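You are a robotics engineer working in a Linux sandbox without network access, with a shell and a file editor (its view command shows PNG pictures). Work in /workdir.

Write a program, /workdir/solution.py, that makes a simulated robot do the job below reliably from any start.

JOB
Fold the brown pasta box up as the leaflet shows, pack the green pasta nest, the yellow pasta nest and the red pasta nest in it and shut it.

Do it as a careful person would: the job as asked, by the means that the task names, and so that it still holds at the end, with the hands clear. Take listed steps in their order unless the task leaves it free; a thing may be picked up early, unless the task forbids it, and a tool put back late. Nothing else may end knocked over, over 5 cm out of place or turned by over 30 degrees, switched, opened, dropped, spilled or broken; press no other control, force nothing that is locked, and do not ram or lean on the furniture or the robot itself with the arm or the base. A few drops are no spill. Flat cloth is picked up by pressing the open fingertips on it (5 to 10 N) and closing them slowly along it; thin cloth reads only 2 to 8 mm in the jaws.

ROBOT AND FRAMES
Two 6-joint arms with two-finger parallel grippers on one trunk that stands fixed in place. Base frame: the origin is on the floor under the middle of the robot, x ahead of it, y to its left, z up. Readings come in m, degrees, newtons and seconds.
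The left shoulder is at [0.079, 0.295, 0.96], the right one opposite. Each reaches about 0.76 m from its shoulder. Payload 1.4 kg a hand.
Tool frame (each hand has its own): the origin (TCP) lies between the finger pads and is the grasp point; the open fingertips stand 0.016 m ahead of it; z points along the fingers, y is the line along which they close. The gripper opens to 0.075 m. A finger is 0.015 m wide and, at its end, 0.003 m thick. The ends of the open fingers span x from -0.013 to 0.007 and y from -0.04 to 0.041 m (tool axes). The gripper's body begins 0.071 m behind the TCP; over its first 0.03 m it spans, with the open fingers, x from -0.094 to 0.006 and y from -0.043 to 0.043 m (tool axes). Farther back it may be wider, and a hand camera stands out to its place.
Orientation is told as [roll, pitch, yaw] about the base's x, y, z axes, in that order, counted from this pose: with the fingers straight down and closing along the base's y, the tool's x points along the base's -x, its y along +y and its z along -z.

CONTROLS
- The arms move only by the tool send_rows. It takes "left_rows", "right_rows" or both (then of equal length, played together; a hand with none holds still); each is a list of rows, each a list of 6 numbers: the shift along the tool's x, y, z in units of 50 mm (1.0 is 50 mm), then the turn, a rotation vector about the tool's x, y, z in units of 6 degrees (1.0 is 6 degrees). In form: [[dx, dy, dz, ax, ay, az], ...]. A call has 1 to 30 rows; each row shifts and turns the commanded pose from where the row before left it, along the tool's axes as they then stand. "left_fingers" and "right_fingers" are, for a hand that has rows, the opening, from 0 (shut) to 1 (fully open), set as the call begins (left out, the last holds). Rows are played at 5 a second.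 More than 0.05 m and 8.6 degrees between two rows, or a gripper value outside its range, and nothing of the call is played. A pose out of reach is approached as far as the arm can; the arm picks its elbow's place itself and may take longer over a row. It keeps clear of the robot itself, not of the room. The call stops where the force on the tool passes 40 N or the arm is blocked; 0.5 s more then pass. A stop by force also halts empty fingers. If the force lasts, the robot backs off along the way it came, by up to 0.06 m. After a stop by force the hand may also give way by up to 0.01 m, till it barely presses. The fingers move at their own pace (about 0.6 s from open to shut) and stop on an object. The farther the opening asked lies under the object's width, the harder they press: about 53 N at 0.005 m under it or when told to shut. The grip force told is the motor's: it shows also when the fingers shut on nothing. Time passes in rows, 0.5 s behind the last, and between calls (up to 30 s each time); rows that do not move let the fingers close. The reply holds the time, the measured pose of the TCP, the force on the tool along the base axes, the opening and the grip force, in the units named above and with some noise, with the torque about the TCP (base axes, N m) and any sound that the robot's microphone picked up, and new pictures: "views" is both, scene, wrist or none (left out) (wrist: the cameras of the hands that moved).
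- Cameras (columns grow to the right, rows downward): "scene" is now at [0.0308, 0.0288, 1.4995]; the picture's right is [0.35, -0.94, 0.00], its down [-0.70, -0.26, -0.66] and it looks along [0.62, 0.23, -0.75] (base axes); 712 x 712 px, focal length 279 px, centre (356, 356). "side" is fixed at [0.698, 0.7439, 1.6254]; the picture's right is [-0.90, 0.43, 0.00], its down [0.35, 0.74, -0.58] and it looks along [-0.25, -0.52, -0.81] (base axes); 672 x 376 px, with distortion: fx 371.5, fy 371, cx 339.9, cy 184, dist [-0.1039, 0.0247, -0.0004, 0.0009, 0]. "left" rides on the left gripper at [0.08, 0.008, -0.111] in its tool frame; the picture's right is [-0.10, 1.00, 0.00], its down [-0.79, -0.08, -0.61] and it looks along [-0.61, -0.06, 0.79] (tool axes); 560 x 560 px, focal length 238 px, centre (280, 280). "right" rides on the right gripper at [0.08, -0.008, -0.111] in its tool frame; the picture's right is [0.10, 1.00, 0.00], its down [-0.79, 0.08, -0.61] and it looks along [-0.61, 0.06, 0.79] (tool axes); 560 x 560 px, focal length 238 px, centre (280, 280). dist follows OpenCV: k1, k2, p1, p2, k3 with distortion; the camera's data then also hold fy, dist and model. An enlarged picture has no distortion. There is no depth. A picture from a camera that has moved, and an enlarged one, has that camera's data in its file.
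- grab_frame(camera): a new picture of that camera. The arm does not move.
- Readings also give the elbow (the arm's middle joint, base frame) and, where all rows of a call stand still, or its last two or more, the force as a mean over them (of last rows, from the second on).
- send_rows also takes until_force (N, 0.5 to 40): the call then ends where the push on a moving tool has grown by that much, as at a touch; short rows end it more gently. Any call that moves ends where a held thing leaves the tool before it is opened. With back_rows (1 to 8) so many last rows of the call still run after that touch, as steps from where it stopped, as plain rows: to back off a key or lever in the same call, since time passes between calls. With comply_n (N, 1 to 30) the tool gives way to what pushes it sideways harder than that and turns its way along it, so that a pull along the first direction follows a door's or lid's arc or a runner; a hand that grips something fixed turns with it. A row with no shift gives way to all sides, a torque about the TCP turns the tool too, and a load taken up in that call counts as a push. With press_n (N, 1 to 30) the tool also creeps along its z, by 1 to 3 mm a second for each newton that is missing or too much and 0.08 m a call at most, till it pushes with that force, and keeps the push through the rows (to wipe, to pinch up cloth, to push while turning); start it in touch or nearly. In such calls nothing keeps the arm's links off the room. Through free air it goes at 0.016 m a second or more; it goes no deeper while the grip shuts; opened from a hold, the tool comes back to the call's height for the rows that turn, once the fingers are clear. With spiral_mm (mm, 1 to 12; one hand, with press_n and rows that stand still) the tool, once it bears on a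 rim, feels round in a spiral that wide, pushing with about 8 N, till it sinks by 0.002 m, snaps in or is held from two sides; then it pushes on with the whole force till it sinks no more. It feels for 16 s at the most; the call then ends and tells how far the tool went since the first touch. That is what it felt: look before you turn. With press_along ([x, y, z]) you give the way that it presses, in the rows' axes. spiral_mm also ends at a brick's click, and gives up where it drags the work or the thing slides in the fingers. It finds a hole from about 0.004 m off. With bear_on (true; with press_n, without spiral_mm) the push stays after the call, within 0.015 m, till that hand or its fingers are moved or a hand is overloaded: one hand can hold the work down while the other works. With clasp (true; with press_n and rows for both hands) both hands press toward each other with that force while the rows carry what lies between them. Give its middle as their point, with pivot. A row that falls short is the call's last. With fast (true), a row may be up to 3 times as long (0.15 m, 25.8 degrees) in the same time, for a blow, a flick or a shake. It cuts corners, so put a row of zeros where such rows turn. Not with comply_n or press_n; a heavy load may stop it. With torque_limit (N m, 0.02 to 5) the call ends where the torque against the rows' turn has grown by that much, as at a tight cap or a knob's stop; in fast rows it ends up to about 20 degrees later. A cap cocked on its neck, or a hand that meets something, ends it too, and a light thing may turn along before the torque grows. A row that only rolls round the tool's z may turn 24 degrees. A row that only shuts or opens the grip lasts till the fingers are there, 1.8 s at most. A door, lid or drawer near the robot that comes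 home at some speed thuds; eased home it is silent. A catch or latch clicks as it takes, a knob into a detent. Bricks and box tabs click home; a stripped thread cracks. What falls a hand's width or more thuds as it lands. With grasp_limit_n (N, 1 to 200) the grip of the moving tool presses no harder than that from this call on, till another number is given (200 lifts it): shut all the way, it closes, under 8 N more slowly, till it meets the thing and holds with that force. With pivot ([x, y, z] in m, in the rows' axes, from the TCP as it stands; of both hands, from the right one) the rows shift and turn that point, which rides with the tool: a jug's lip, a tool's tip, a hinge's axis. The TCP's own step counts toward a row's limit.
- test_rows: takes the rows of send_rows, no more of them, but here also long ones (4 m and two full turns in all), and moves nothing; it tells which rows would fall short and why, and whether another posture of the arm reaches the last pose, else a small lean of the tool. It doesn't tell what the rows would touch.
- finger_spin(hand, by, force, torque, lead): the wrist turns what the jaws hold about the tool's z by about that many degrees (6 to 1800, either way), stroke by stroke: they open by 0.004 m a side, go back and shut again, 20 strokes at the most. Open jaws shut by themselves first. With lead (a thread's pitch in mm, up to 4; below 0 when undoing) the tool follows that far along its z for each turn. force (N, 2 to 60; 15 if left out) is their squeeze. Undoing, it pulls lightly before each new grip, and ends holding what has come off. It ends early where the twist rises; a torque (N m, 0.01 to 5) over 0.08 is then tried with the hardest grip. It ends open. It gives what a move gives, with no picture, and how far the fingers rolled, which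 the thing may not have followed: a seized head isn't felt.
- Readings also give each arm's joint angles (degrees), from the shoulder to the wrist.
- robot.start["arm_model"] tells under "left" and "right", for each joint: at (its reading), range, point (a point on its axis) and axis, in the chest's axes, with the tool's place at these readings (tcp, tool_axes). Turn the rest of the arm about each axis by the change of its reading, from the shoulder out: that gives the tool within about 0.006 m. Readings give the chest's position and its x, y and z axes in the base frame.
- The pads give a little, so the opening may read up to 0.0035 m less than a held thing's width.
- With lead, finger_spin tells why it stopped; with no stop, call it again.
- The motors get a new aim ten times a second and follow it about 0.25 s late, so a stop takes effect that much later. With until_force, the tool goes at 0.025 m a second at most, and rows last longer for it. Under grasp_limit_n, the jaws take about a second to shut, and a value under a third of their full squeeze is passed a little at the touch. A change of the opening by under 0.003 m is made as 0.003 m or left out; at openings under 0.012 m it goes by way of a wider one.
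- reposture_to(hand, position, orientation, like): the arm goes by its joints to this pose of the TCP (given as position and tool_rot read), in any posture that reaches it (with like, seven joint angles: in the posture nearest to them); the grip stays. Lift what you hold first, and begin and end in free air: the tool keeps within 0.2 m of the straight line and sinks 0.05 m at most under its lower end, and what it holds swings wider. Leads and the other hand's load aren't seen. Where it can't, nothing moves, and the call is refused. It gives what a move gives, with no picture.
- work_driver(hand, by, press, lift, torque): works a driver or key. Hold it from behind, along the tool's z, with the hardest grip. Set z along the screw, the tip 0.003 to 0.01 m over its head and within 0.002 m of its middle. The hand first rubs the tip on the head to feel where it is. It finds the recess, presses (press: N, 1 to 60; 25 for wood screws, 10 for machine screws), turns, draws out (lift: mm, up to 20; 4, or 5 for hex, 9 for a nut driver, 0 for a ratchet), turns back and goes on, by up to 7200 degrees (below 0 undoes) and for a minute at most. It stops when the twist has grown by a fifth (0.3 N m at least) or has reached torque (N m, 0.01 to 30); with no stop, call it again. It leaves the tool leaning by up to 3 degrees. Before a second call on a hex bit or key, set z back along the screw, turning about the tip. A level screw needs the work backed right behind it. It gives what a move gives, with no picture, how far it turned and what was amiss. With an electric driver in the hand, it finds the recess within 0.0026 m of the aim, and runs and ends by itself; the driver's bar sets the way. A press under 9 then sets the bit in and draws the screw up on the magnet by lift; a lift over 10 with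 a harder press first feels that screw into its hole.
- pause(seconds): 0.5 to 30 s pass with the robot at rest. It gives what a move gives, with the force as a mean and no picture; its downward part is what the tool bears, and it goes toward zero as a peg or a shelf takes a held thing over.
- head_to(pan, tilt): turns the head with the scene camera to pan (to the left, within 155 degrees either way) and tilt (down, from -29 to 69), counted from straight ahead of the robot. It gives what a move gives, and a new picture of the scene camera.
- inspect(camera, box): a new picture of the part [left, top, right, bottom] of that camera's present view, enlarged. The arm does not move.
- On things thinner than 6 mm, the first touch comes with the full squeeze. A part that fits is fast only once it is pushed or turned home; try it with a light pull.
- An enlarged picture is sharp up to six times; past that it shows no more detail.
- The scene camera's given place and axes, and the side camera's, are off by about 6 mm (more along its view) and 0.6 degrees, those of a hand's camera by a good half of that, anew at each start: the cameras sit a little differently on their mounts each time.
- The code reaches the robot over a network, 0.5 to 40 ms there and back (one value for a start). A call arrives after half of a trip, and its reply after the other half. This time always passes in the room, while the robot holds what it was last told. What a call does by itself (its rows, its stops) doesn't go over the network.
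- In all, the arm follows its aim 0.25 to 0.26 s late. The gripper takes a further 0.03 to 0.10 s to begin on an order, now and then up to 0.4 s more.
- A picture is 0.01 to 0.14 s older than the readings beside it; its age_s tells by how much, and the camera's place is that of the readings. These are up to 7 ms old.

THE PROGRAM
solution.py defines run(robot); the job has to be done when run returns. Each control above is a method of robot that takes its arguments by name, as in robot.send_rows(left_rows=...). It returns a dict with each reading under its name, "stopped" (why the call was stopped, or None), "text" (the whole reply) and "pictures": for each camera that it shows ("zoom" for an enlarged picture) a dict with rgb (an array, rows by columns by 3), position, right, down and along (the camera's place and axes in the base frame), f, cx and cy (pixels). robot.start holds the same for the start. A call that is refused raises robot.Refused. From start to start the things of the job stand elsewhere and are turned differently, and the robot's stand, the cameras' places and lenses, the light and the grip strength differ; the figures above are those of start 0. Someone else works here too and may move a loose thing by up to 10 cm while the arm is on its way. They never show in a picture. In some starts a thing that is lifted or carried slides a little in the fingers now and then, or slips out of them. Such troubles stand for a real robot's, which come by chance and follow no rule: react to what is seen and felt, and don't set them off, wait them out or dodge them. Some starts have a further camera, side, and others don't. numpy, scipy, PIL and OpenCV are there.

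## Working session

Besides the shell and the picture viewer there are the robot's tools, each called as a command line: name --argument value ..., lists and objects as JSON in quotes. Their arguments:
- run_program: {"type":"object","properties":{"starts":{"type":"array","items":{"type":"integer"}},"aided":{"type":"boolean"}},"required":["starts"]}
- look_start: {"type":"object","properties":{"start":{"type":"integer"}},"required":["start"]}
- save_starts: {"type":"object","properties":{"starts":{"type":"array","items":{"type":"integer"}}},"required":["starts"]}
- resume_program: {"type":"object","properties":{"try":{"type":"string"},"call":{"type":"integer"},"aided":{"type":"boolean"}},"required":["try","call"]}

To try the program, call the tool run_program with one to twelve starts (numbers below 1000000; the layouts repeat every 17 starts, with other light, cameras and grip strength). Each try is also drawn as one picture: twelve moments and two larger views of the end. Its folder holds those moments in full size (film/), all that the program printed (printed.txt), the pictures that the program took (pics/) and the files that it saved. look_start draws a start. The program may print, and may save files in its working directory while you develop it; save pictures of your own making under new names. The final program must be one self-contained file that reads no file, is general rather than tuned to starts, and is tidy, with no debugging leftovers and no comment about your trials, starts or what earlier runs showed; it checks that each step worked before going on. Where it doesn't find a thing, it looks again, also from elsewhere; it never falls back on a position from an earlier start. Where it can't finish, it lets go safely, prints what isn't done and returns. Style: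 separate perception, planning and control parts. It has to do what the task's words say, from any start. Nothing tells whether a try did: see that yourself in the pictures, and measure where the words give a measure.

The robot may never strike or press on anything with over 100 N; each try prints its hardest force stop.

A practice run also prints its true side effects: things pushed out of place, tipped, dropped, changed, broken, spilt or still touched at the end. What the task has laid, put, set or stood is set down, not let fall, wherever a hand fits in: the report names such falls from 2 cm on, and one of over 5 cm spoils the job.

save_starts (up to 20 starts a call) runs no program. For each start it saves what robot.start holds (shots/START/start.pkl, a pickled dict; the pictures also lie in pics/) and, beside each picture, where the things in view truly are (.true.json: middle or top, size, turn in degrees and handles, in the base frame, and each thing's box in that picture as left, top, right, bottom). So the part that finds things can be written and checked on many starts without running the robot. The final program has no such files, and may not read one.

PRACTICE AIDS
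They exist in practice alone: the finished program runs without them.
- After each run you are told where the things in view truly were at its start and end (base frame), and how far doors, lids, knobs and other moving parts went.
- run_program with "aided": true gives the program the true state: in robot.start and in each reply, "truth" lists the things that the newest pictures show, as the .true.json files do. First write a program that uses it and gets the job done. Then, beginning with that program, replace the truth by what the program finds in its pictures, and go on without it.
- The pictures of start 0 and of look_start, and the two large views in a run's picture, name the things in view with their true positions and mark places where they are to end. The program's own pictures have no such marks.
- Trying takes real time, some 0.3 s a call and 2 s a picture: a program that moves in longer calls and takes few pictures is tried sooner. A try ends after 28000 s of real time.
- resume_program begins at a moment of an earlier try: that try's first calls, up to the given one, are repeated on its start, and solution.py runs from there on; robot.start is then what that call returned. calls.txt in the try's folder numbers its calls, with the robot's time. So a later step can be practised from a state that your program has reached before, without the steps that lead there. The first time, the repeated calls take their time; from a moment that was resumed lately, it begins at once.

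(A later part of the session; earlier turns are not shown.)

```bash
cd /workdir; cat src/e_plan.py
```

```text
# ======================================================================================
# Planning: ways for the hands
# ======================================================================================

class Stroke:
    """One of the choices for one arm: its tool poses, and the force that a spot of the hand exerts at each."""

    def __init__(self, arm, choices, index, cost):
        self.arm, self.hand, self.cost = arm, arm.hand, cost
        self.tools, self.spot, self.forces = choices.tools[index], choices.spots[index], choices.forces[index]
        self.gap, self.boxes, self.entry = choices.gap, choices.boxes, choices.entry
        self.manner, self.after = choices.manner, choices.after
        self.joints, self.points = arm.solve(self.tools), place(self.tools, self.spot)

    def aims(self, load=1.0, shift=(0, 0, 0)):
        return self.arm.aim(self.arm.solve(pose(shift) @ self.tools), self.forces * load, self.spot)

    def outline(self):
        """Balls round the arm and the hand, both where they are and where the motors aim."""
        some = np.unique(np.linspace(0, len(self.tools) - 1, 5).round().astype(int))
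        balls = np.vstack([*self.arm.outline(self.joints[some], self.gap), *self.arm.told_outline(self.aims()[some], self.gap)])
        return balls[np.unique((balls / 14).round(), axis=0, return_index=True)[1]]


class Choices:
    """Many ways to do the same thing: tools (m, n, 4, 4), spots (m, 3), forces (m, n, 3), dislike (m).

    The box is in the given shapes along the way, the fingers may touch the named panels, and they come in from entry.
    """

    def __init__(self, tools, spots, forces, gap, dislike, boxes, touched, entry):
        self.tools, self.gap, self.boxes, self.touched, self.entry = tools, gap, boxes, touched, entry
        self.spots = np.broadcast_to(spots, (len(tools), 3))
        self.forces = np.broadcast_to(forces, tools.shape[:2] + (3,))
        self.dislike = np.broadcast_to(dislike, len(tools))
        self.manner, self.after, self.joints = 'hold', {}, {}

    def meant(self, manner, after=()):
        """Notes in what manner the stroke is to be made, and the angles that it should leave behind."""
        self.manner, self.after = manner, dict(after)
        return self

    def against(self, stroke):
        """The same holds, disliked by the moment with which the stroke would turn the box about them."""
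        levers = stroke.points - (self.tools[:, -1, :3, 3] + rotate(self.tools[:, -1, :3, :3], self.spots))[:, None]
        holds = copy.copy(self)
        holds.dislike = self.dislike + shortfall(-np.abs(np.cross(levers, stroke.forces)[..., 2]).max(1), -1000, -250)
        return holds


def shortfall(have, least, ample):
    """Nothing where there is ample room, 1 at the least that will do, and endless below that."""
    return np.where(have < least, np.inf, np.maximum((ample - have) / (ample - least), 0) ** 2)


def cost_of(plan):
    return sum(stroke.cost for stroke in plan) if plan else np.inf


class Planner:
    """Picks, from the ways to do a thing, those that the arms reach with room to spare.

    After failures it is less strict about which is best, so that it does not pick the same one again.
    """

    def __init__(self, arms, table):
        self.arms, self.table, self.nests, self.failures = arms, table, [], 0

    @property
    def low(self):
        return self.table.low + self.nests

    def room(self, arm, q, gap):
        """How near the arm comes to the platform or a tall thing, and all but its fingers to the table."""
        balls = arm.outline(q, gap)
        palm = carry(arm.tool(q), PALM)
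        return np.minimum(clearance(balls, [PLATFORM] + self.table.tall), (palm[..., 2] - palm[..., 3]).min(-1) - self.table.height + 10)

    def box_room(self, tools, gap, box, touched=()):
        """How near the hand comes to the box and low things, but for its fingers and the panels that they are to touch."""
        reach = tools[..., :3, 3].reshape(-1, 3)
        blocks = {name: block for name, block in [*box.blocks().items(), *enumerate(self.low)]
                  if name == 'base' or block.distance(reach).min() < 200}
        fingers = carry(tools, hand_balls(gap)[:-len(PALM)])
        room = [clearance(fingers, [block]) + (14 if name in touched else 0) for name, block in blocks.items()]
        return np.minimum(np.min(room, 0), clearance(carry(tools, PALM), blocks.values()) - 3)

    def strokes(self, choices, hand, most=1, beside=None):
        """The best of the choices for a hand, best first, clear of the balls beside."""
        arm, gap = self.arms[hand], choices.gap
        some = np.unique(np.linspace(0, choices.tools.shape[1] - 1, 7).round().astype(int))
        if hand not in choices.joints:
            choices.joints[hand] = arm.solve(choices.tools[:, some])
        q = choices.joints[hand]
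        cost = choices.dislike + shortfall(arm.chain.margin(q).min(1), 4, 16)
        cost += min(self.failures, 3) * np.random.default_rng(self.failures).random(len(cost))
        cost[np.abs(np.diff(q, axis=1)).max((1, 2), initial=0) > 2] = np.inf
        order = np.argsort(cost)[:np.isfinite(cost).sum()]
        if beside is not None and len(order):
            order = order[apart(carry(choices.tools[order, -1], rough_hand(gap)), beside) > 10]
        found, size = [], 170 // len(some)
        for first in range(0, len(order), size):
            batch = order[first:first + size]
            limit = sorted(found)[most - 1][0] if len(found) >= most else np.inf
            if cost[batch[0]] >= limit:
                break
            aims = arm.aim(q[batch], choices.forces[batch][:, some], choices.spots[batch][:, None])
            told = arm.told_outline(aims, gap)
            room = np.minimum(self.room(arm, q[batch], gap), clearance(told, [PLATFORM]))
            total = cost[batch] + shortfall(arm.chain.margin(aims).min(1), 1, 6) + shortfall(room.min(1), 12, 30)
            if beside is not None:
                total += shortfall(np.minimum(apart(arm.outline(q[batch], gap), beside), apart(told, beside) + 3).min(1), 10, 32)
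            for step in some:
                left = total < limit
                if left.any():
                    room = self.box_room(choices.tools[batch[left], step], gap, choices.boxes[step], choices.touched)
                    total[left] += shortfall(room, 1.5, 7) / 2
            found += [(c, i) for c, i in zip(total, batch) if c < limit]
        return [Stroke(arm, choices, i, c) for c, i in sorted(found)[:most]]

    def single(self, choices, hands=HANDS, beside=None):
        return min((s for hand in hands for s in self.strokes(choices, hand, 1, beside)), key=lambda s: s.cost, default=None)

    def pair(self, holds, works):
        """The best strokes for one hand to hold while the other does the works, one after the other.

        Where no plain hold leaves room for all of them, the later ones are left to another plan.
        """
        best, plan = np.inf, None
        options = {hand: [] for hand in HANDS}
        for hand, work in itertools.product(HANDS, works):
            options[hand].append(all(options[hand]) and self.strokes(work, hand, 24))
        tries = [(len(works), rank) for rank in (0, 5, 13, 23)] + [(1, rank) for rank in (0, 1, 2, 4, 7, 11, 16) if len(works) > 1]
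        for (count, rank), hand in itertools.product(tries, HANDS):
            if not all(options[hand][:count]) or rank >= max(map(len, options[hand][:count])):
                continue
            chosen = [strokes[min(rank, len(strokes) - 1)] for strokes in options[hand][:count]]
            if cost_of(chosen) >= best - 0.3 - (count < len(works)):
                continue
            if hold := self.single(holds.against(chosen[0]), [other(hand)], np.vstack([stroke.outline() for stroke in chosen])):
                chosen += itertools.takewhile(bool, (self.single(work, [hand], hold.outline()) for work in works[count:]))
                if len(chosen) < len(works):
                    hold.cost += 1.5 if holds.manner == 'hold' else np.inf
                if cost_of([hold] + chosen) < best:
                    best, plan = cost_of([hold] + chosen), [hold] + chosen
        return plan

    def plan(self, box, ways):
        """The best strokes for the ways: a hold and some works for the other hand, or one work alone."""
        holds, *works = ways(box)
        if holds is not None:
            return self.pair(holds, works)
        stroke = self.single(works[0])
        return stroke and [stroke]

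    def standing_room(self, box, frames):
        """How much room the box would have at each of the frames, to the table's edge and to the things on it."""
        things = [block for block in self.low + self.table.tall + [PLATFORM] if block.distance(box.frame[:3, 3] + 9 * Z) > 50]
        rim = place(inverse(box.frame), box.rim())
        overhang = np.select([np.arange(len(rim)) < len(PANELS['base'].rim), rim[:, 2] < 12], [-25, 5], np.inf)
        points = place(frames, rim)
        return np.min([(overhang - self.table.top.distance(points)).min(-1), *(block.distance(points).min(-1) for block in things)], 0)

    def placing(self, box, ways, good):
        """The plan for the ways at the best place for the box, and a stroke that brings it toward there if it stands elsewhere.

        No place is taken to be better than one with a plan of good cost.
        """
        plan, move = self.plan(box, ways), None
        if (best := cost_of(plan)) < good + 0.7:
            return plan, move
        steps = np.array([40, 40, 15])
        places = np.transpose(grid(range(-7, 8), range(-7, 8), range(-9, 10) if handles(box) else [0])) * steps
        frames = pose(places * [1, 1, 0]) @ box.frame @ pose(rotation=turn(Z, places[:, 2]))
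        least = min(self.standing_room(box, box.frame), 12) - 1
        free = self.standing_room(box, frames) > least
        places, frames = places[free], frames[free]
        pairs = KDTree(places / steps).query_pairs(1.1, np.inf, output_type='ndarray').T
        lengths = np.linalg.norm((places[pairs[0]] - places[pairs[1]]) / (200, 200, 60), axis=1)
        start = np.abs(places).sum(1).argmin()
        efforts, before = dijkstra(csr_matrix((lengths, pairs), (len(places),) * 2), False, start, True)
        shapes = [box] + [choices.boxes[-1] for choices in ways(box) if choices]
        for goal in np.argsort(efforts)[1:]:
            if efforts[goal] + 0.7 + good >= best:
                break
            there = min(self.standing_room(shape, frames[goal]) for shape in shapes) > 12 and self.plan(box.at(frames[goal]), ways)
            if efforts[goal] + 0.7 + cost_of(there) < best:
                path = [goal]
                while before[path[-1]] != start:
                    path.append(before[path[-1]])
                if toward := self.move(box, frames[path], least - 4):
                    best, plan, move = efforts[goal] + 0.7 + cost_of(there), there, toward
        return plan, move

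    def move(self, box, frames, least):
        """A stroke that takes the box straight to one of the frames, of which the first are the most welcome."""
        best, found = np.inf, None
        for rank, frame in enumerate(frames):
            passed = np.array([between(box.frame, frame, share) for share in np.linspace(0, 1, 13)])
            if min(rank, 1) + rank / 4 < best and self.standing_room(box, passed).min() > least:
                for stroke in filter(None, map(self.single, moving_ways([box.at(each) for each in passed[::2]]))):
                    if min(rank, 1) + rank / 4 + stroke.cost < best:
                        best, found = min(rank, 1) + rank / 4 + stroke.cost, stroke
        return found

    def remoteness(self, point):
        """How far the point lies from the nearer shoulder, seen from above."""
        return min(np.linalg.norm((point - arm.chain.points[0])[:2]) for arm in self.arms.values())

    def depots(self, foot, box):
        """The best flat and free places (x, y, z, dislike) to which a remote nest can be fetched."""
        found = []
        for ahead, aside in zip(*grid(*[range(-180, 181, 20)] * 2)):
            point = foot + (ahead, aside, 0)
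            point[2] = self.table.floor(point)
            floors = {self.table.floor(point + 34 * way) for way in (X, Y, -X, -Y, unit(X + Y), unit(X - Y), unit(Y - X), -unit(X + Y))}
            things = self.table.tall + self.nests + list(box.blocks().values())
            if len(floors) == 1 and self.table.top.distance(point) < -50 and min(thing.distance(point + 12 * Z) for thing in things) > 55:
                found.append((*point, max(self.remoteness(point) - 560, 0) / 40 + np.hypot(ahead, aside) / 200))
        return sorted(found, key=lambda end: end[3])[:12:2]

    def lookouts(self, hand, box, count, beside):
        """Postures, as unlike each other as can be, from which the hand's camera sees much of the flat blank."""
        arm, random = self.arms[hand], np.random.default_rng(1)
        lean, heading, spin = random.uniform((0, -130, -180), (42, 130, 180), (3000, 3)).T
        tips = place(box.frame, random.uniform((-170, -220, 65), (170, 320, 110), (3000, 3)))
        tools = held_at(tips, turn(Z, heading) @ turn(Y, -lean) @ turn(Z, spin) @ DOWN, TIP * Z)
        seen = place(inverse(tools @ arm.camera), box.rim())
        inside = (np.abs(seen[..., :2] + [0, 0.3] * seen[..., 2:]) < [0.95, 0.65] * seen[..., 2:]).all(-1)
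        q = arm.solve(tools)
        q = q[(inside.mean(1) > 0.5) & (arm.chain.margin(q) > 10)]
        q = q[(self.room(arm, q, FULL_GAP) > 50) & (apart(arm.outline(q, FULL_GAP), beside) > 50)]
        if len(q) < count:
            raise Trouble(f'the {hand} hand cannot look at the box')
        chosen = [np.argmin(np.linalg.norm(q - q.mean(0), axis=1))]
        while len(chosen) < count:
            chosen.append(np.argmax(cdist(q / q.std(0), q[chosen] / q.std(0)).min(1)))
        return q[chosen][np.argsort(q[chosen, 5])]

    def route(self, hand, start, goal, gap, box, beside, wide=18):
        """Joint angles that lead from start to goal, clear of everything and of the balls beside."""
        arm = self.arms[hand]

        def room(q):
            tools = arm.tool(q)
            fingers = carry(tools, hand_balls(gap))
            both = np.concatenate([arm.outline(q, gap), arm.told_outline(arm.aim(q), gap)], -2)
            return np.min([self.room(arm, q, gap) - 6, self.box_room(tools, gap, box), apart(both, beside) - 8,
                           (fingers[..., 2] - fingers[..., 3]).min(-1) - self.table.height, 4 * arm.chain.margin(q)], 0)

        def clear(a, b):
            count = int(np.abs(b - a).max() / 0.04) + 3
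            q = np.linspace(a, b, count)
            tips = place(arm.tool(q), (0, 0, TIP))
            need = np.min([least + wide / 60 * np.linalg.norm(tips - end, axis=1) for end, least in ends], 0)
            return np.all(room(q) >= np.minimum(need, wide))

        def raised(q, by):
            return arm.solve(pose(by) @ arm.tool(q))

        ends = [(place(arm.tool(q), (0, 0, TIP)), min(room(q[None])[0], 10) - 2) for q in (start, goal)]
        if clear(start, goal):
            return np.array([start, goal])
        random = np.random.default_rng(0)
        trees = [[[start]], [[goal]]]
        for attempt in range(120):
            side = attempt % 2
            stem = trees[side][-1 if attempt < 8 else random.integers(len(trees[side]))]
            if attempt < 6:
                q = raised(stem[-1], 40 * Z)
            elif attempt < 8:
                q = np.r_[stem[-1][0], arm.REST[1:]]
            elif random.random() < 0.5:
                q = raised(stem[-1], random.normal(0, 35, 3) + 40 * Z - 30 * arm.tool(stem[-1])[:3, 2])
            else:
                q = stem[-1] + random.uniform(0.2, 1) * (arm.REST - stem[-1]) * (random.random(6) < 0.7)
            if clear(stem[-1], q):
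                trees[side].append(stem + [q])
                for branch in sorted(trees[1 - side], key=lambda b: len(b) + np.abs(b[-1] - q).max())[:5]:
                    if clear(q, branch[-1]):
                        way = stem + [q] + branch[::-1]
                        return np.array(way[::-1] if side else way)
        return self.route(hand, start, goal, gap, box, beside, wide / 2) if wide > 5 else None


def other(hand):
    return HANDS[1 - HANDS.index(hand)]


# ======================================================================================
# Planning: ways to hold and fold card
# ======================================================================================

CORNERS = np.array([(x, y, TIP) for x in (6, -4) for y in (2.5, -2.5)])
KNUCKLES = np.array([(x, y, -12.0) for x in (6, -34) for y in (7, -7)])
DOWN = np.diag([-1.0, 1, -1])


def grid(*values):
    """Each combination of the values, as one array for each."""
    return [np.array(column, float) for column in zip(*itertools.product(*values))]


def slanted(ahead, lean, tilt, spin):
    """Tool rotations with the fingers down, leant toward ahead, tilted across it and spun from it."""
    across = np.cross(ahead, Z)
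    return turn(across, lean) @ turn(ahead, tilt) @ turn(Z, spin) @ pointing(-Z, ahead)


def foremost(rotations, ways):
    """The corner of the shut fingertips that leads in a direction."""
    return CORNERS[np.argmax(rotate(np.swapaxes(rotations, -1, -2), ways) @ CORNERS.T, 1)]


def pressing(boxes, name, points, force):
    """Ways to hold the box still, with the shut fingertips on a panel that lies flat: points (x, y, dislike)."""
    index, lean, heading, spin = grid(range(len(points)), (5, 17, 29, 40), range(-120, 121, 30), range(-135, 136, 45))
    points = np.array(points, float)[index.astype(int)]
    rotations = turn(Z, heading) @ turn(Y, -lean) @ turn(Z, spin) @ DOWN
    spots = foremost(rotations, -Z)
    frames = np.array([box.panel(name) for box in boxes])
    tips = place(frames, np.c_[points[:, :2], np.full(len(points), CARD * (frames[-1, 2, 2] > 0))])
    tools = held_at(np.swapaxes(tips, 0, 1), rotations[:, None], spots[:, None])
    lying = [name for name in PANELS if boxes[-1].panel(name)[2, 2] > 0.97]
    return Choices(tools, spots, force, 0, points[:, 2] + (lean / 55) ** 2, boxes, [name] + lying, Z)


def pushing(boxes, name, points, depths, lifts, inward, leans, touched):
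    """Ways to fold with the shut fingers against a panel's edge, at points (x, y, dislike) of it.

    The fingertips reach past the edge by depths, and push with lifts across the panel and with inward along it.
    Where they can't reach past it, only a finger's flat face finds a hold, with its whole end on the table.
    """
    panel = PANELS[name]
    frames = np.array([box.panel(name) for box in boxes])
    outward, across = rotate(frames[:, :3, :3], panel.outward), frames[:, :3, 2]
    ahead = unit(np.cross(rotate(frames[0, :3, :3], panel.axis), Z))
    tilts, spins = (range(-36, 37, 12), (-90, -60, -20, 20, 60, 90)) if np.any(depths) else ([0], (-90, 90))
    index, lean, tilt, spin = grid(range(len(points)), list(leans), tilts, spins)
    points = np.array(points, float)[index.astype(int)]
    rotations = slanted(ahead, lean, tilt, spin)
    leant = turn(np.cross(ahead, Z), lean)
    spots = foremost(rotations, rotate(leant, ahead - 0.05 * Z))
    fingers = rotate(leant, -Z)[:, None]
    past = np.where(dot(fingers, across)[..., None] < 0, fingers, -outward) * np.reshape(depths, (-1, 1))
    edges = np.swapaxes(place(frames, np.c_[points[:, :2], np.zeros(len(points))]), 0, 1)
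    forces = across * np.reshape(lifts, (-1, 1)) - outward * np.reshape(inward, (-1, 1))
    raised = rotate(rotations, spots - foremost(rotations, -Z))[:, 2]
    dislike = points[:, 2] + np.array([leans[value] for value in lean]) + (tilt / 50) ** 2 + 0.3 * cosd(spin)
    dislike[raised > max(0.7, np.min(depths) / 2)] = np.inf
    return Choices(held_at(edges + past, rotations[:, None], spots[:, None]), spots, forces, 0, dislike, boxes, touched, -ahead)


def sweeping(boxes, name, point, height, forces, slack):
    """Ways to turn an upright panel, with the shut fingertips low on its outer face.

    Higher up, the fingers may stand out toward the panel by slack at the most.
    """
    frames = np.array([box.panel(name) for box in boxes])
    across = unit(frames[:, :3, 2] * [1, 1, 0])
    turned = np.degrees(np.unwrap(np.arctan2(across[:, 1], across[:, 0])))
    lean, heading, spin, follow = grid((4, 14, 24), range(-180, 180, 40), range(-180, 180, 20), (0, 0.5, 1))
    spins = spin[:, None] + follow[:, None] * (turned - turned[0])
    rotations = (turn(Z, heading) @ turn(Y, -lean))[:, None] @ turn(Z, spins) @ DOWN
    middle = CORNERS.mean(0)
    ways = rotate(np.swapaxes(rotations, -1, -2), across)
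    low = (ways @ (CORNERS - middle).T).max(-1)
    high = (ways @ (KNUCKLES - middle).T).max(-1)
    tips = place(frames, (*point, 0)) - across * np.maximum(low, high)[..., None]
    tips[..., 2] = boxes[0].frame[2, 3] + height + 5 * sind(lean)[:, None]
    dislike = (lean / 45) ** 2 + follow / 8 + shortfall(slack - (high - low).max(1), 0, slack) / 2
    forces = across * np.reshape(forces, (-1, 1))
    return Choices(held_at(tips, rotations, middle), middle, forces, 0, dislike, boxes, [name], -across[0])


def rolling(boxes, name, point, forces, gap):
    """Ways to roll a panel over the top, with the leading fingertip of the open hand on its outer face."""
    frames = np.array([box.panel(name) for box in boxes])
    ahead = boxes[0].frame[:3, 1]
    along, tilt, spin = grid((-20, 0, 20), range(-36, 37, 9), (-90, 90))
    rotations = slanted(ahead, 0 * tilt, tilt, spin)
    spots = foremost(rotations, -Z)
    spots[:, 1] = np.sign(rotations[:, :, 1] @ ahead) * (gap / 2 + 1.25)
    tips = np.swapaxes(place(frames, along[:, None] * X + point * Y - Z), 0, 1)
    return Choices(held_at(tips, rotations[:, None], spots[:, None]), spots, forces, gap, (tilt / 45) ** 2 + np.abs(along) / 100,
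                   boxes, [name, 'wall top'], -ahead)


def pinching(boxes, name, thickness, forces=(0, 0, 0)):
    """Ways to hold a panel by its faces, with the fingers over its edge. The forces act at its foot."""
    panel = PANELS[name]
    along, tilt, flip = grid((-30, 0, 30), range(-45, 46, 9), (1, -1))
    fingers = rotate(turn(Z, tilt), -panel.outward)
    points = panel.crease + 38 * panel.outward + along[:, None] * panel.axis + (thickness - CARD) / 2 * Z
    grips = pose(points, pointing(fingers, flip[:, None] * np.cross(fingers, Z)))
    tools = np.array([box.panel(name) for box in boxes]) @ grips[:, None]
    return Choices(tools, 42 * Z, forces, 44, (tilt / 50) ** 2 + np.abs(along) / 150, boxes, family(name), Z)


def lugging(boxes, name, thickness):
    """Ways to hold a standing wall upright, and bring the box along by it."""
    choices = pinching([box.folded({name: 90}) for box in boxes], name, thickness)
    return choices.meant('lug', {name: max(boxes[0].angles[name], 78)})


def tracing(boxes, path, leans, forces, way, touched, alongs=(0,), extras=None, spins=(-90, -70, 70, 90)):
    """Ways for a fingertip to follow a path (y, z) in the box's frame, with the fingers leant toward way * y."""
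    frame, extras = boxes[0].frame, extras or {0: 0}
    ahead = frame[:3, 1] * way
    along, extra, tilt, spin = grid(alongs, list(extras), range(-36, 37, 12), spins)
    rotations = slanted(ahead, extra[:, None] + np.array(leans, float), tilt[:, None], spin[:, None])
    spots = foremost(rotations[:, len(path) // 2], ahead - 0.3 * Z)
    tips = place(frame, np.insert(np.array(path, float), 0, 0, 1)) + along[:, None, None] * frame[:3, 0]
    tools = held_at(tips, rotations, spots[:, None])
    tools[..., 2, 3] += np.maximum(0, frame[2, 3] + 2 - place(tools, CORNERS)[..., 2].min(-1))
    dislike = np.abs(along) / 100 + np.array([extras[value] for value in extra]) + (tilt / 50) ** 2 + 0.3 * cosd(spin)
    forces = np.insert(np.array(forces, float), 0, 0, 1) @ frame[:3, :3].T
    return Choices(tools, spots, forces, 0, dislike, boxes, touched, -ahead)


def carrying(box, start, ends, lift, leans, short=0):
    """Ways to bring a nest, level, from its foot at start to one of the ends (x, y, z, dislike).

    It is lifted to a height on the way, and may be gripped short of its middle. Steeply leant fingers grip higher up.
    """
    index, lean, heading, veer = grid(range(len(ends)), leans, range(-104, 105, 8), range(-60, 61, 20))
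    ends, shares = np.array(ends, float)[index.astype(int)], np.array([0, 0, 1 / 4, 2 / 4, 3 / 4, 1, 1])
    feet = start + shares[:, None] * (ends[:, None, :3] - start)
    feet[:, 1:-1, 2] = lift
    yawed = turn(Z, heading[:, None] + veer[:, None] * shares)
    grips = feet - short * yawed[..., 0] + np.interp(lean, (0, 45, 56), (10, 13, 20))[:, None, None] * Z
    spot = np.array([0, 0, 12.0])
    tools = held_at(grips, yawed @ turn(Y, -lean)[:, None] @ DOWN, spot)
    dislike = ends[:, 3] + (lean / 50) ** 2 + np.abs(veer) / 200
    return Choices(tools, spot, np.zeros(3), 2 * NEST_RADIUS + 9, dislike, [box] * len(shares), ['base'], Z)
```

```bash
cd /workdir; cat src/d_vision.py src/d_y_eyes.py
```

```text
# ======================================================================================
# Perception: edges in a picture
# ======================================================================================

WAYS = 12
BRIGHTNESS, TINT, HUE = np.array([(0.4, 0.5, 0.1), (-0.7, 1.7, -1.0), (-1.6, 2.6, -1.0)], 'f4')


def edge_maps(rgb):
    """For each of some directions, how clearly an edge runs that way at each pixel (0 to 1)."""
    logs = np.log(rgb.astype('f4') + 12)
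    channels = np.dstack([logs @ BRIGHTNESS, logs @ TINT])
    v, u = np.mgrid[-8:9, -8:9]
    slopes = []
    for angle in np.arange(WAYS) * 180 / WAYS:
        along, across = u * cosd(angle) + v * sind(angle), v * cosd(angle) - u * sind(angle)
        slopes.append(cv2.filter2D(channels, -1, across * np.exp(-along ** 2 / 24 - across ** 2 / 2.4), borderType=cv2.BORDER_REPLICATE))
    slopes = np.square(slopes)
    grain = np.median(slopes[:, ::8, ::8][:, logs[::8, ::8, 0] > 4.6], (0, 1)) + 1e-4
    energy = slopes @ (1 / grain).astype('f4')
    return energy / (cv2.dilate(energy.max(0), np.ones((5, 5))) + 40)


class View:
    """A picture, the pose of its camera and what of it the robot hides."""

    def __init__(self, picture, frame, balls):
        self.rgb, self.frame = picture['rgb'], frame
        self.f, self.centre = picture['f'], np.array([picture['cx'], picture['cy']]) - 0.5
        self.open = np.zeros(self.rgb.shape[:2], 'u1')
        self.open[4:-4, 4:-4] = 1
        depths = (balls[:, :3] - frame[:3, 3]) @ frame[:3, 2]
        for ball, depth in zip(balls[depths > 2 * balls[:, 3]], depths[depths > 2 * balls[:, 3]]):
            radius = self.f * ball[3] * np.linalg.norm(ball[:3] - frame[:3, 3]) / depth ** 2
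            cv2.circle(self.open, self.project(ball[:3]).round().astype(int).tolist(), int(radius) + 5, 0, -1)

    @property
    @functools.lru_cache(3)
    def edges(self):
        return edge_maps(self.rgb)

    def project(self, points):
        local = (points - self.frame[:3, 3]) @ self.frame[:3, :3]
        return self.f * local[..., :2] / np.maximum(local[..., 2:], 1) + self.centre

    def rates(self, points):
        """How the points' pixels move as the points move: (n, 2, 3)."""
        local = (points - self.frame[:3, 3]) @ self.frame[:3, :3]
        depth = np.maximum(local[:, 2], 1)[:, None, None]
        return self.f / depth * (self.frame[:3, :2].T - local[:, :2, None] / depth * self.frame[:3, 2])

    def cells(self, pixels):
        """Row and column of each pixel, those outside the picture at its border."""
        return tuple(np.clip(pixels[..., i] + 0.5, 0, self.open.shape[1 - i] - 1).astype(int) for i in (1, 0))

    def shows(self, points):
        return (self.open[self.cells(self.project(points))] > 0) & ~PLATFORM.hides(self.frame[:3, 3], points)

    @functools.lru_cache(6)
    def evidence(self, slack):
        """For each direction and pixel, what speaks for (above 0) or against an edge within slack pixels."""
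        disc = cv2.getStructuringElement(cv2.MORPH_ELLIPSE, (2 * slack + 1,) * 2)
        spread = np.array([cv2.GaussianBlur(cv2.dilate(edges, disc), (0, 0), 0.3 + slack / 2) for edges in self.edges])
        return (spread - 0.7 * spread.mean(0) - 0.15) * self.open

    def support(self, starts, ends, slack):
        """The evidence for short pieces of edge, by their length in pixels."""
        starts, ends = self.project(starts), self.project(ends)
        runs = ends - starts
        lengths = np.minimum(np.hypot(runs[..., 0], runs[..., 1]), 12)
        return self.evidence(slack)[(way_of(runs), *self.cells((starts + ends) / 2))] * lengths


def way_of(runs):
    return np.round(np.arctan2(runs[..., 1], runs[..., 0]) * (WAYS / np.pi)).astype(int) % WAYS


# ======================================================================================
# Perception: the box
# ======================================================================================

NAMES = list(PANELS)


def family(name):
    """A panel and all that hangs on it."""
    return [name] + [member for child, panel in PANELS.items() if panel.parent == name for member in family(child)]


class Outline:
    """Short pieces of the blank's cut edges and creases."""

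    STEP = 6.0

    def __init__(self):
        flat, rows = Box(np.eye(4)).blocks(), []
        slots = [rectangle(x, x + 34, -72.5, -68)[::-1] for x in (-67, 33)]
        for index, (name, panel) in enumerate(PANELS.items()):
            children = [flat[child] for child in PANELS if PANELS[child].parent == name]
            for ring in [panel.outline] + slots * (name == 'base'):
                for a, b in zip(np.array(ring), np.roll(ring, -1, 0)):
                    count = max(1, round(np.linalg.norm(b - a) / self.STEP))
                    run = np.r_[b - a, 0] / count
                    for middle in np.r_[a, CARD / 2] + run * (np.arange(count)[:, None] + 0.5):
                        crease = panel.parent is not None and flat[panel.parent].distance(middle) < 0.1
                        if name == 'inner wall' and middle[1] < -177 and 33 < abs(middle[0]) < 67:
                            middle[1] -= 3
                        if all(child.distance(middle) > 0.1 for child in children):
                            for face in (-1,) if crease else (1,) if ring is not panel.outline else (-1, 1):
                                rows.append([index, crease, *middle + face * (CARD / 2 + 0.1) * Z + 0.1 * unit(np.cross(run, Z)), *run])
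        rows = np.array(rows)
        self.panels, self.creases, self.middles, self.runs = rows[:, 0].astype(int), rows[:, 1] > 0, rows[:, 2:5], rows[:, 5:]
        self.carried = np.array([[member in family(name) for name in NAMES] for member in NAMES])

    def placed(self, box):
        """The middles of all pieces, and half their runs."""
        frames = np.array([box.panel(name) for name in NAMES])[self.panels]
        return rotate(frames[:, :3, :3], self.middles) + frames[:, :3, 3], rotate(frames[:, :3, :3], self.runs) / 2

    def seen(self, view, box):
        """The pieces that are in sight: their panels, their middles and half their runs."""
        middles, halves = self.placed(box)
        sharp = np.array([box.angles[name] > 20 for name in NAMES])[self.panels]
        keep = np.flatnonzero((sharp | ~self.creases) & view.shows(middles))
        for block in box.blocks().values():
            keep = keep[~block.hides(view.frame[:3, 3], middles[keep])]
        return self.panels[keep], middles[keep], halves[keep]


OUTLINE = Outline()


def likeness(view, box, slack=1):
    """How well the picture bears the box out."""
    _, middles, halves = OUTLINE.seen(view, box)
    return view.support(middles - halves, middles + halves, slack).sum()


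def silhouette(view, box):
    mask = np.zeros(view.open.shape, 'u1')
    for name, panel in PANELS.items():
        corners = view.project(place(box.panel(name), np.insert(panel.outline, 2, CARD / 2, 1)))
        cv2.fillConvexPoly(mask, corners.round().astype('i4'), 1)
    return mask * view.open


def card_map(view, box):
    """From 1 where a pixel has the hue of the box to -1 where it is as far from that as the table's, in light or shade."""
    hues, mask = cv2.blur(np.log(view.rgb.astype('f4') + 12) @ HUE, (5, 5)), silhouette(view, box)
    around = (cv2.dilate(mask, np.ones((61, 61))) - mask) * view.open
    if not mask.any() or not around.any():
        return 0 * hues
    card, table = np.median(hues[mask > 0]), np.median(hues[around > 0])
    return np.clip(2 - 4 * np.abs(hues - card) / max(abs(table - card), 0.1), -1, 1)


def agreement(view, box, names=NAMES):
    """The mean evidence along the edges of the named panels, and how many pixels of them are in sight."""
    panels, middles, halves = OUTLINE.seen(view, box)
    mine = np.isin(panels, [NAMES.index(name) for name in names])
    starts, ends = (middles - halves)[mine], (middles + halves)[mine]
    length = np.minimum(np.linalg.norm(view.project(ends) - view.project(starts), axis=1), 12).sum()
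    return view.support(starts, ends, 1).sum() / (length + 20), length


def search_place(view, box, shift, swivel, step, count=3):
    """The likeliest places for the box within a shift and a swivel, tried step mm apart."""
    _, middles, halves = OUTLINE.seen(view, box)
    some = np.random.default_rng(0).permutation(len(middles))[:260]
    centre = middles.mean(0) * [1, 1, 0] if len(middles) else box.frame[:3, 3]
    slack = int(np.clip(0.7 * step * view.f / np.linalg.norm(centre + box.frame[2, 3] * Z - view.frame[:3, 3]), 1, 12))
    ahead, aside = grid(*[np.arange(-(shift // step), shift // step + 1) * step] * 2)
    shifts = np.c_[ahead, aside, 0 * ahead][np.hypot(ahead, aside) <= shift]
    found = []
    for angle in np.linspace(-swivel, swivel, 2 * int(np.ceil(3 * swivel / step)) + 1):
        turned = swing(centre, Z, angle)
        points, half = (place(turned, middles[some]) + shifts[:, None]).astype('f4'), halves[some] @ turned[:3, :3].T
        scores = view.support(points - half, points + half, slack).sum(1)
        found.append((scores.max(), angle, pose(shifts[scores.argmax()]) @ turned @ box.frame))
    chosen = []
    for _, angle, frame in sorted(found, key=lambda entry: -entry[0]):
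        if all(abs(angle - taken) > step for taken, _ in chosen):
            chosen.append((angle, frame))
    return [box.at(frame) for _, frame in chosen[:count]]


def probe(view, box, offsets, names):
    """For each piece in sight: the edges across it, its length, and how it moves across with the box's pose and the named creases."""
    panels, middles, halves = OUTLINE.seen(view, box)
    if len(middles) < 10:
        return np.zeros((0, len(offsets))), np.zeros(0), np.zeros((0, 6 + len(names)))
    rates = view.rates(middles)
    runs = 2 * rotate(rates, halves)
    across = unit(runs[:, ::-1] * [1, -1])
    pixels = (view.project(middles)[:, None] + offsets[:, None] * across[:, None]).astype('f4')
    rows = np.clip(pixels[..., 1], 0, len(view.rgb) - 1) + (way_of(runs) * len(view.rgb))[:, None].astype('f4')
    profiles = cv2.remap(view.edges.reshape(-1, len(view.rgb[0])), pixels[..., 0], rows, cv2.INTER_LINEAR) ** 2 * view.open[view.cells(pixels)]
    pulls = (across[:, None] @ rates)[:, 0]
    slopes = [pulls @ box.frame[:3, :3], np.cross(middles - box.frame[:3, 3], pulls) @ box.frame[:3, :3]]
    for name in names:
        frame, panel = box.panel(name), PANELS[name]
        levers = np.cross(middles - place(frame, panel.crease), pulls) @ rotate(frame[:3, :3], panel.axis)
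        slopes.append((levers * OUTLINE.carried[panels, NAMES.index(name)])[:, None])
    return profiles, np.linalg.norm(runs, axis=1), np.hstack(slopes)


def refine(views, box, loose, widths=(4, 2.5, 1.5, 1.2), bends=None):
    """Draws the box's edges onto those of the pictures.

    The box may move by about loose (mm and degrees, along and about its axes) and its creases by about bends.
    Gives the box and how sure its pose is, as an information matrix.
    """
    bends = bends or {}
    spread = np.r_[loose[:3], np.radians([*loose[3:], *bends.values()])]
    moved = np.zeros(len(spread))
    for width in widths:
        offsets, step = np.arange(-3 * width - 2, 3 * width + 2.1, 0.5), np.zeros(len(spread))
        profiles, lengths, slopes = map(np.concatenate, zip(*(probe(view, box, offsets, bends) for view in views)))
        for _ in range(6):
            weights = profiles * np.exp(-0.5 * ((offsets - (slopes @ step)[:, None]) / width) ** 2)
            mass = weights.sum(1) + 1e-9
            trust = mass / (mass + 0.25) * np.minimum(lengths / 12, 1) / width ** 2
            normal = (slopes.T * trust) @ slopes
            step = np.linalg.solve(normal + np.diag(spread ** -2), (slopes.T * trust) @ (weights @ offsets / mass) - moved / spread ** 2)
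        moved += step
        angles = {name: box.angles[name] + change for name, change in zip(bends, np.degrees(step[6:]))}
        box = box.at(box.frame @ twist(step[:6])).folded(angles)
    return box, normal[:6, :6]


def search_angles(views, box, names, count=4):
    """The likeliest shapes for the box as a chain of creases is folded. Of three, the middle one matters little."""
    if len(names) == 3:
        return [shape for middle in (30, 55, 80) for shape in search_angles(views, box.folded({names[1]: middle}), names[::2], 2)]
    flat, angles = box.folded(dict.fromkeys(names, 0)), np.arange(0, 105, 2.0)
    mine = np.flatnonzero(OUTLINE.carried[OUTLINE.panels, NAMES.index(names[0])])
    mine = np.random.default_rng(0).permutation(mine)[:200]
    middles, halves = (part[mine] for part in OUTLINE.placed(flat))
    ends = np.stack([middles - halves, middles + halves])
    for name in reversed(names):
        frame, panel = flat.panel(name), PANELS[name]
        moves = swing(place(frame, panel.crease), rotate(frame[:3, :3], panel.axis), angles)
        moved = place(moves, ends.reshape(-1, 3)).reshape(-1, *ends.shape)
        ends = np.where(OUTLINE.carried[OUTLINE.panels[mine], NAMES.index(name), None], moved, ends)
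    scores = sum(view.support(ends[..., 0, :, :], ends[..., 1, :, :], 2 * len(names)).sum(-1) for view in views)
    peaks = np.argwhere(scores == maximum_filter(scores, 7))
    return [box.folded(dict(zip(names, angles[peak]))) for peak in sorted(peaks, key=lambda peak: -scores[tuple(peak)])[:count]]


ON_TABLE = (8, 8, 0.5, 0.2, 0.2, 3)
PINNED = (0.3, 0.3, 0.3, 0.1, 0.1, 0.1)


def locate(view, box, shift, swivel, loose=ON_TABLE):
    """The box where the picture shows it, within a shift and a swivel of where it is expected."""
    guesses = [box] + search_place(view, box, shift, swivel, max(3, shift / 14), 2)
    return max((refine([view], guess, loose, (3, 2, 1.3))[0] for guess in guesses), key=lambda fit: likeness(view, fit))


def aligned(view, box):
    """The pose of the view's camera as the box shows it, if that is plain to see."""
    seen = locate(view, box, 21, 2, (8, 8, 8, 0.5, 0.5, 1))
    return box.frame @ inverse(seen.frame) @ view.frame if agreement(view, seen)[0] > 0.25 else view.frame


def follow(views, box, worked):
    """Finds the folds of a box that is about as expected, but for the worked creases, which are given in chains."""
    def fitted(guess, bends):
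        return refine(views, guess, PINNED, (3, 2, 1.3), bends)[0]

    def merit(fit):
        surprise = sum(abs(fit.angles[name] - box.angles[name]) for name in NAMES)
        return sum(likeness(view, fit) + (card * silhouette(view, fit)).sum() / 30 for view, card in zip(views, cards)) - surprise

    cards = [card_map(view, box) for view in views]
    for names in worked:
        box = max((fitted(guess, dict.fromkeys(names, 4)) for guess in [box] + search_angles(views, box, names)), key=merit)
    return fitted(box, {name: 2.5 for name in NAMES if box.angles[name] != 0})


# ======================================================================================
# Perception: where to look
# ======================================================================================

HEAD_POSES = [(3, 56), (40, 56), (-35, 56), (3, 35)]
CREASES = [('front wall', 'wall top', 'inner wall'), ('back wall', 'lid'), *((name,) for name in NAMES[6:])]


class Eyes:
    """Takes the pictures, with the cameras' true poses as far as they are known."""

    def __init__(self, rig):
        self.rig, self.error, self.picture = rig, np.zeros(6), None
        self.skews = {hand: np.eye(4) for hand in HANDS}

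    def _from_head(self, picture):
        return View(picture, camera_pose(picture) @ twist(self.error), np.vstack([self.rig.outline(hand) for hand in HANDS]))

    def turn(self, pan, tilt):
        self.rig.reply = self.rig.robot.head_to(pan=pan, tilt=tilt)
        self.picture = self.rig.reply['pictures']['scene']

    def whole(self):
        """What the head saw when it was last turned."""
        return self._from_head(self.picture)

    def _enlarged(self, camera, whole, points, margin):
        pixels = whole.project(np.vstack([points + margin * way for way in (X, Y, -X, -Y)]))
        size = np.array(whole.open.shape[::-1])
        half = np.clip(np.ptp(pixels, axis=0).max() / 2, size.min() / 12, size.min() / 2)
        middle = np.clip((pixels.min(0) + pixels.max(0)) / 2, half, size - half)
        part = np.r_[middle - half, middle + half].round().astype(int).tolist()
        return self.rig.robot.inspect(camera=camera, box=part)['pictures']['zoom']

    def zoom(self, points, margin):
        """A new picture from the head, enlarged to the points and a margin round them."""
        return self._from_head(self._enlarged('scene', self.whole(), points, margin))

    def _from_hand(self, hand, picture):
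        rig = self.rig
        fingers = carry(rig.tool(hand), hand_balls(rig.gap(hand))[:-6])
        return View(picture, rig.arms[hand].eye(rig.read(hand), rig.aims[hand]), fingers)

    def from_hand(self, hand):
        return self._from_hand(hand, self.rig.robot.grab_frame(camera=hand)['pictures'][hand])

    def watch(self, hand, box):
        """An enlarged picture of the box from a hand that stands afar, where its camera's pose is off by about the same each time."""
        view = self._from_hand(hand, self._enlarged(hand, self._from_hand(hand, self.rig.robot.start['pictures'][hand]), box.rim(), 24))
        read, view.frame = view.frame, view.frame @ self.skews[hand]
        view.frame = aligned(view, box)
        self.skews[hand] = inverse(read) @ view.frame
        return view

    def sight_blank(self, box):
        """A close look at the flat blank, which lies about where the box does."""
        sighting = Sighting(self.zoom(box.rim(), 45))
        guesses = [box] + search_place(sighting.view, box, 24, 6, 3, 2)
        return sighting, sighting.fit(guesses, (20, 20, 12, 1.2, 1.2, 5), [(9, 6, 4, 2.5, 1.5, 1.2), (4, 2.5, 1.5, 1.2)])

    def find_blank(self):
        """Looks for the flat blank on a table in front of the robot, and leaves the head turned toward it."""
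        for height, (pan, tilt) in itertools.product((750, 700, 800), HEAD_POSES):
            self.turn(pan, tilt)
            view = self.whole()
            guesses = search_place(view, Box(pose(rotate(turn(Z, pan), (420, 50, height)))), 280, 180, 14)
            box = max((refine([view], guess, (20, 20, 6, 0.6, 0.6, 5))[0] for guess in guesses), key=lambda fit: likeness(view, fit))
            sighting, box = self.sight_blank(box)
            if sighting.quality > 0.2:
                return sighting, box.at(level(box.frame))
        raise Trouble('the blank is not to be seen')

    def find_box(self, box, worked, usual):
        """The box, and how well the head's picture agrees. If it agrees worse than usual, the search is made ever wider."""
        best, found = 0.13, None
        for shift, swivel, creases in ((24, 8, worked), (130, 35, CREASES), (260, 180, worked)):
            fit = locate(view := self.zoom(box.rim(), shift), box, shift, swivel)
            if shift > 24:
                fit = locate(view := self.zoom(fit.rim(), 24), fit, 9, 3)
            fit = fit.at(level(fit.frame, box.frame[2, 3]))
            fit = follow([view] + [self.watch(hand, fit) for hand in HANDS], fit, creases)
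            fit = refine([view], fit, ON_TABLE, (2, 1.3))[0]
            if (quality := agreement(view, fit)[0]) > 1.15 * best:
                best, found = quality, fit.at(level(fit.frame, box.frame[2, 3]))
            if found and best > 0.7 * usual:
                break
        if found is None:
            raise Trouble('the box is not to be seen')
        return found, best

    def find_nests(self, table, box, hints):
        """The feet of the nests by colour, looked for round the hints and then all over the table."""
        tiles = [np.array([ahead, aside, table.height]) for ahead in (350, 650) for aside in (-50, 250, -350)]
        found = {}
        for centre, reach in hints + [(tile, 200) for tile in tiles]:
            view = self.zoom(centre[None], reach)
            found = nests_in(view, table, box, centre, reach) | found
            if len(found) == len(NEST_HUES):
                break
        return found
```

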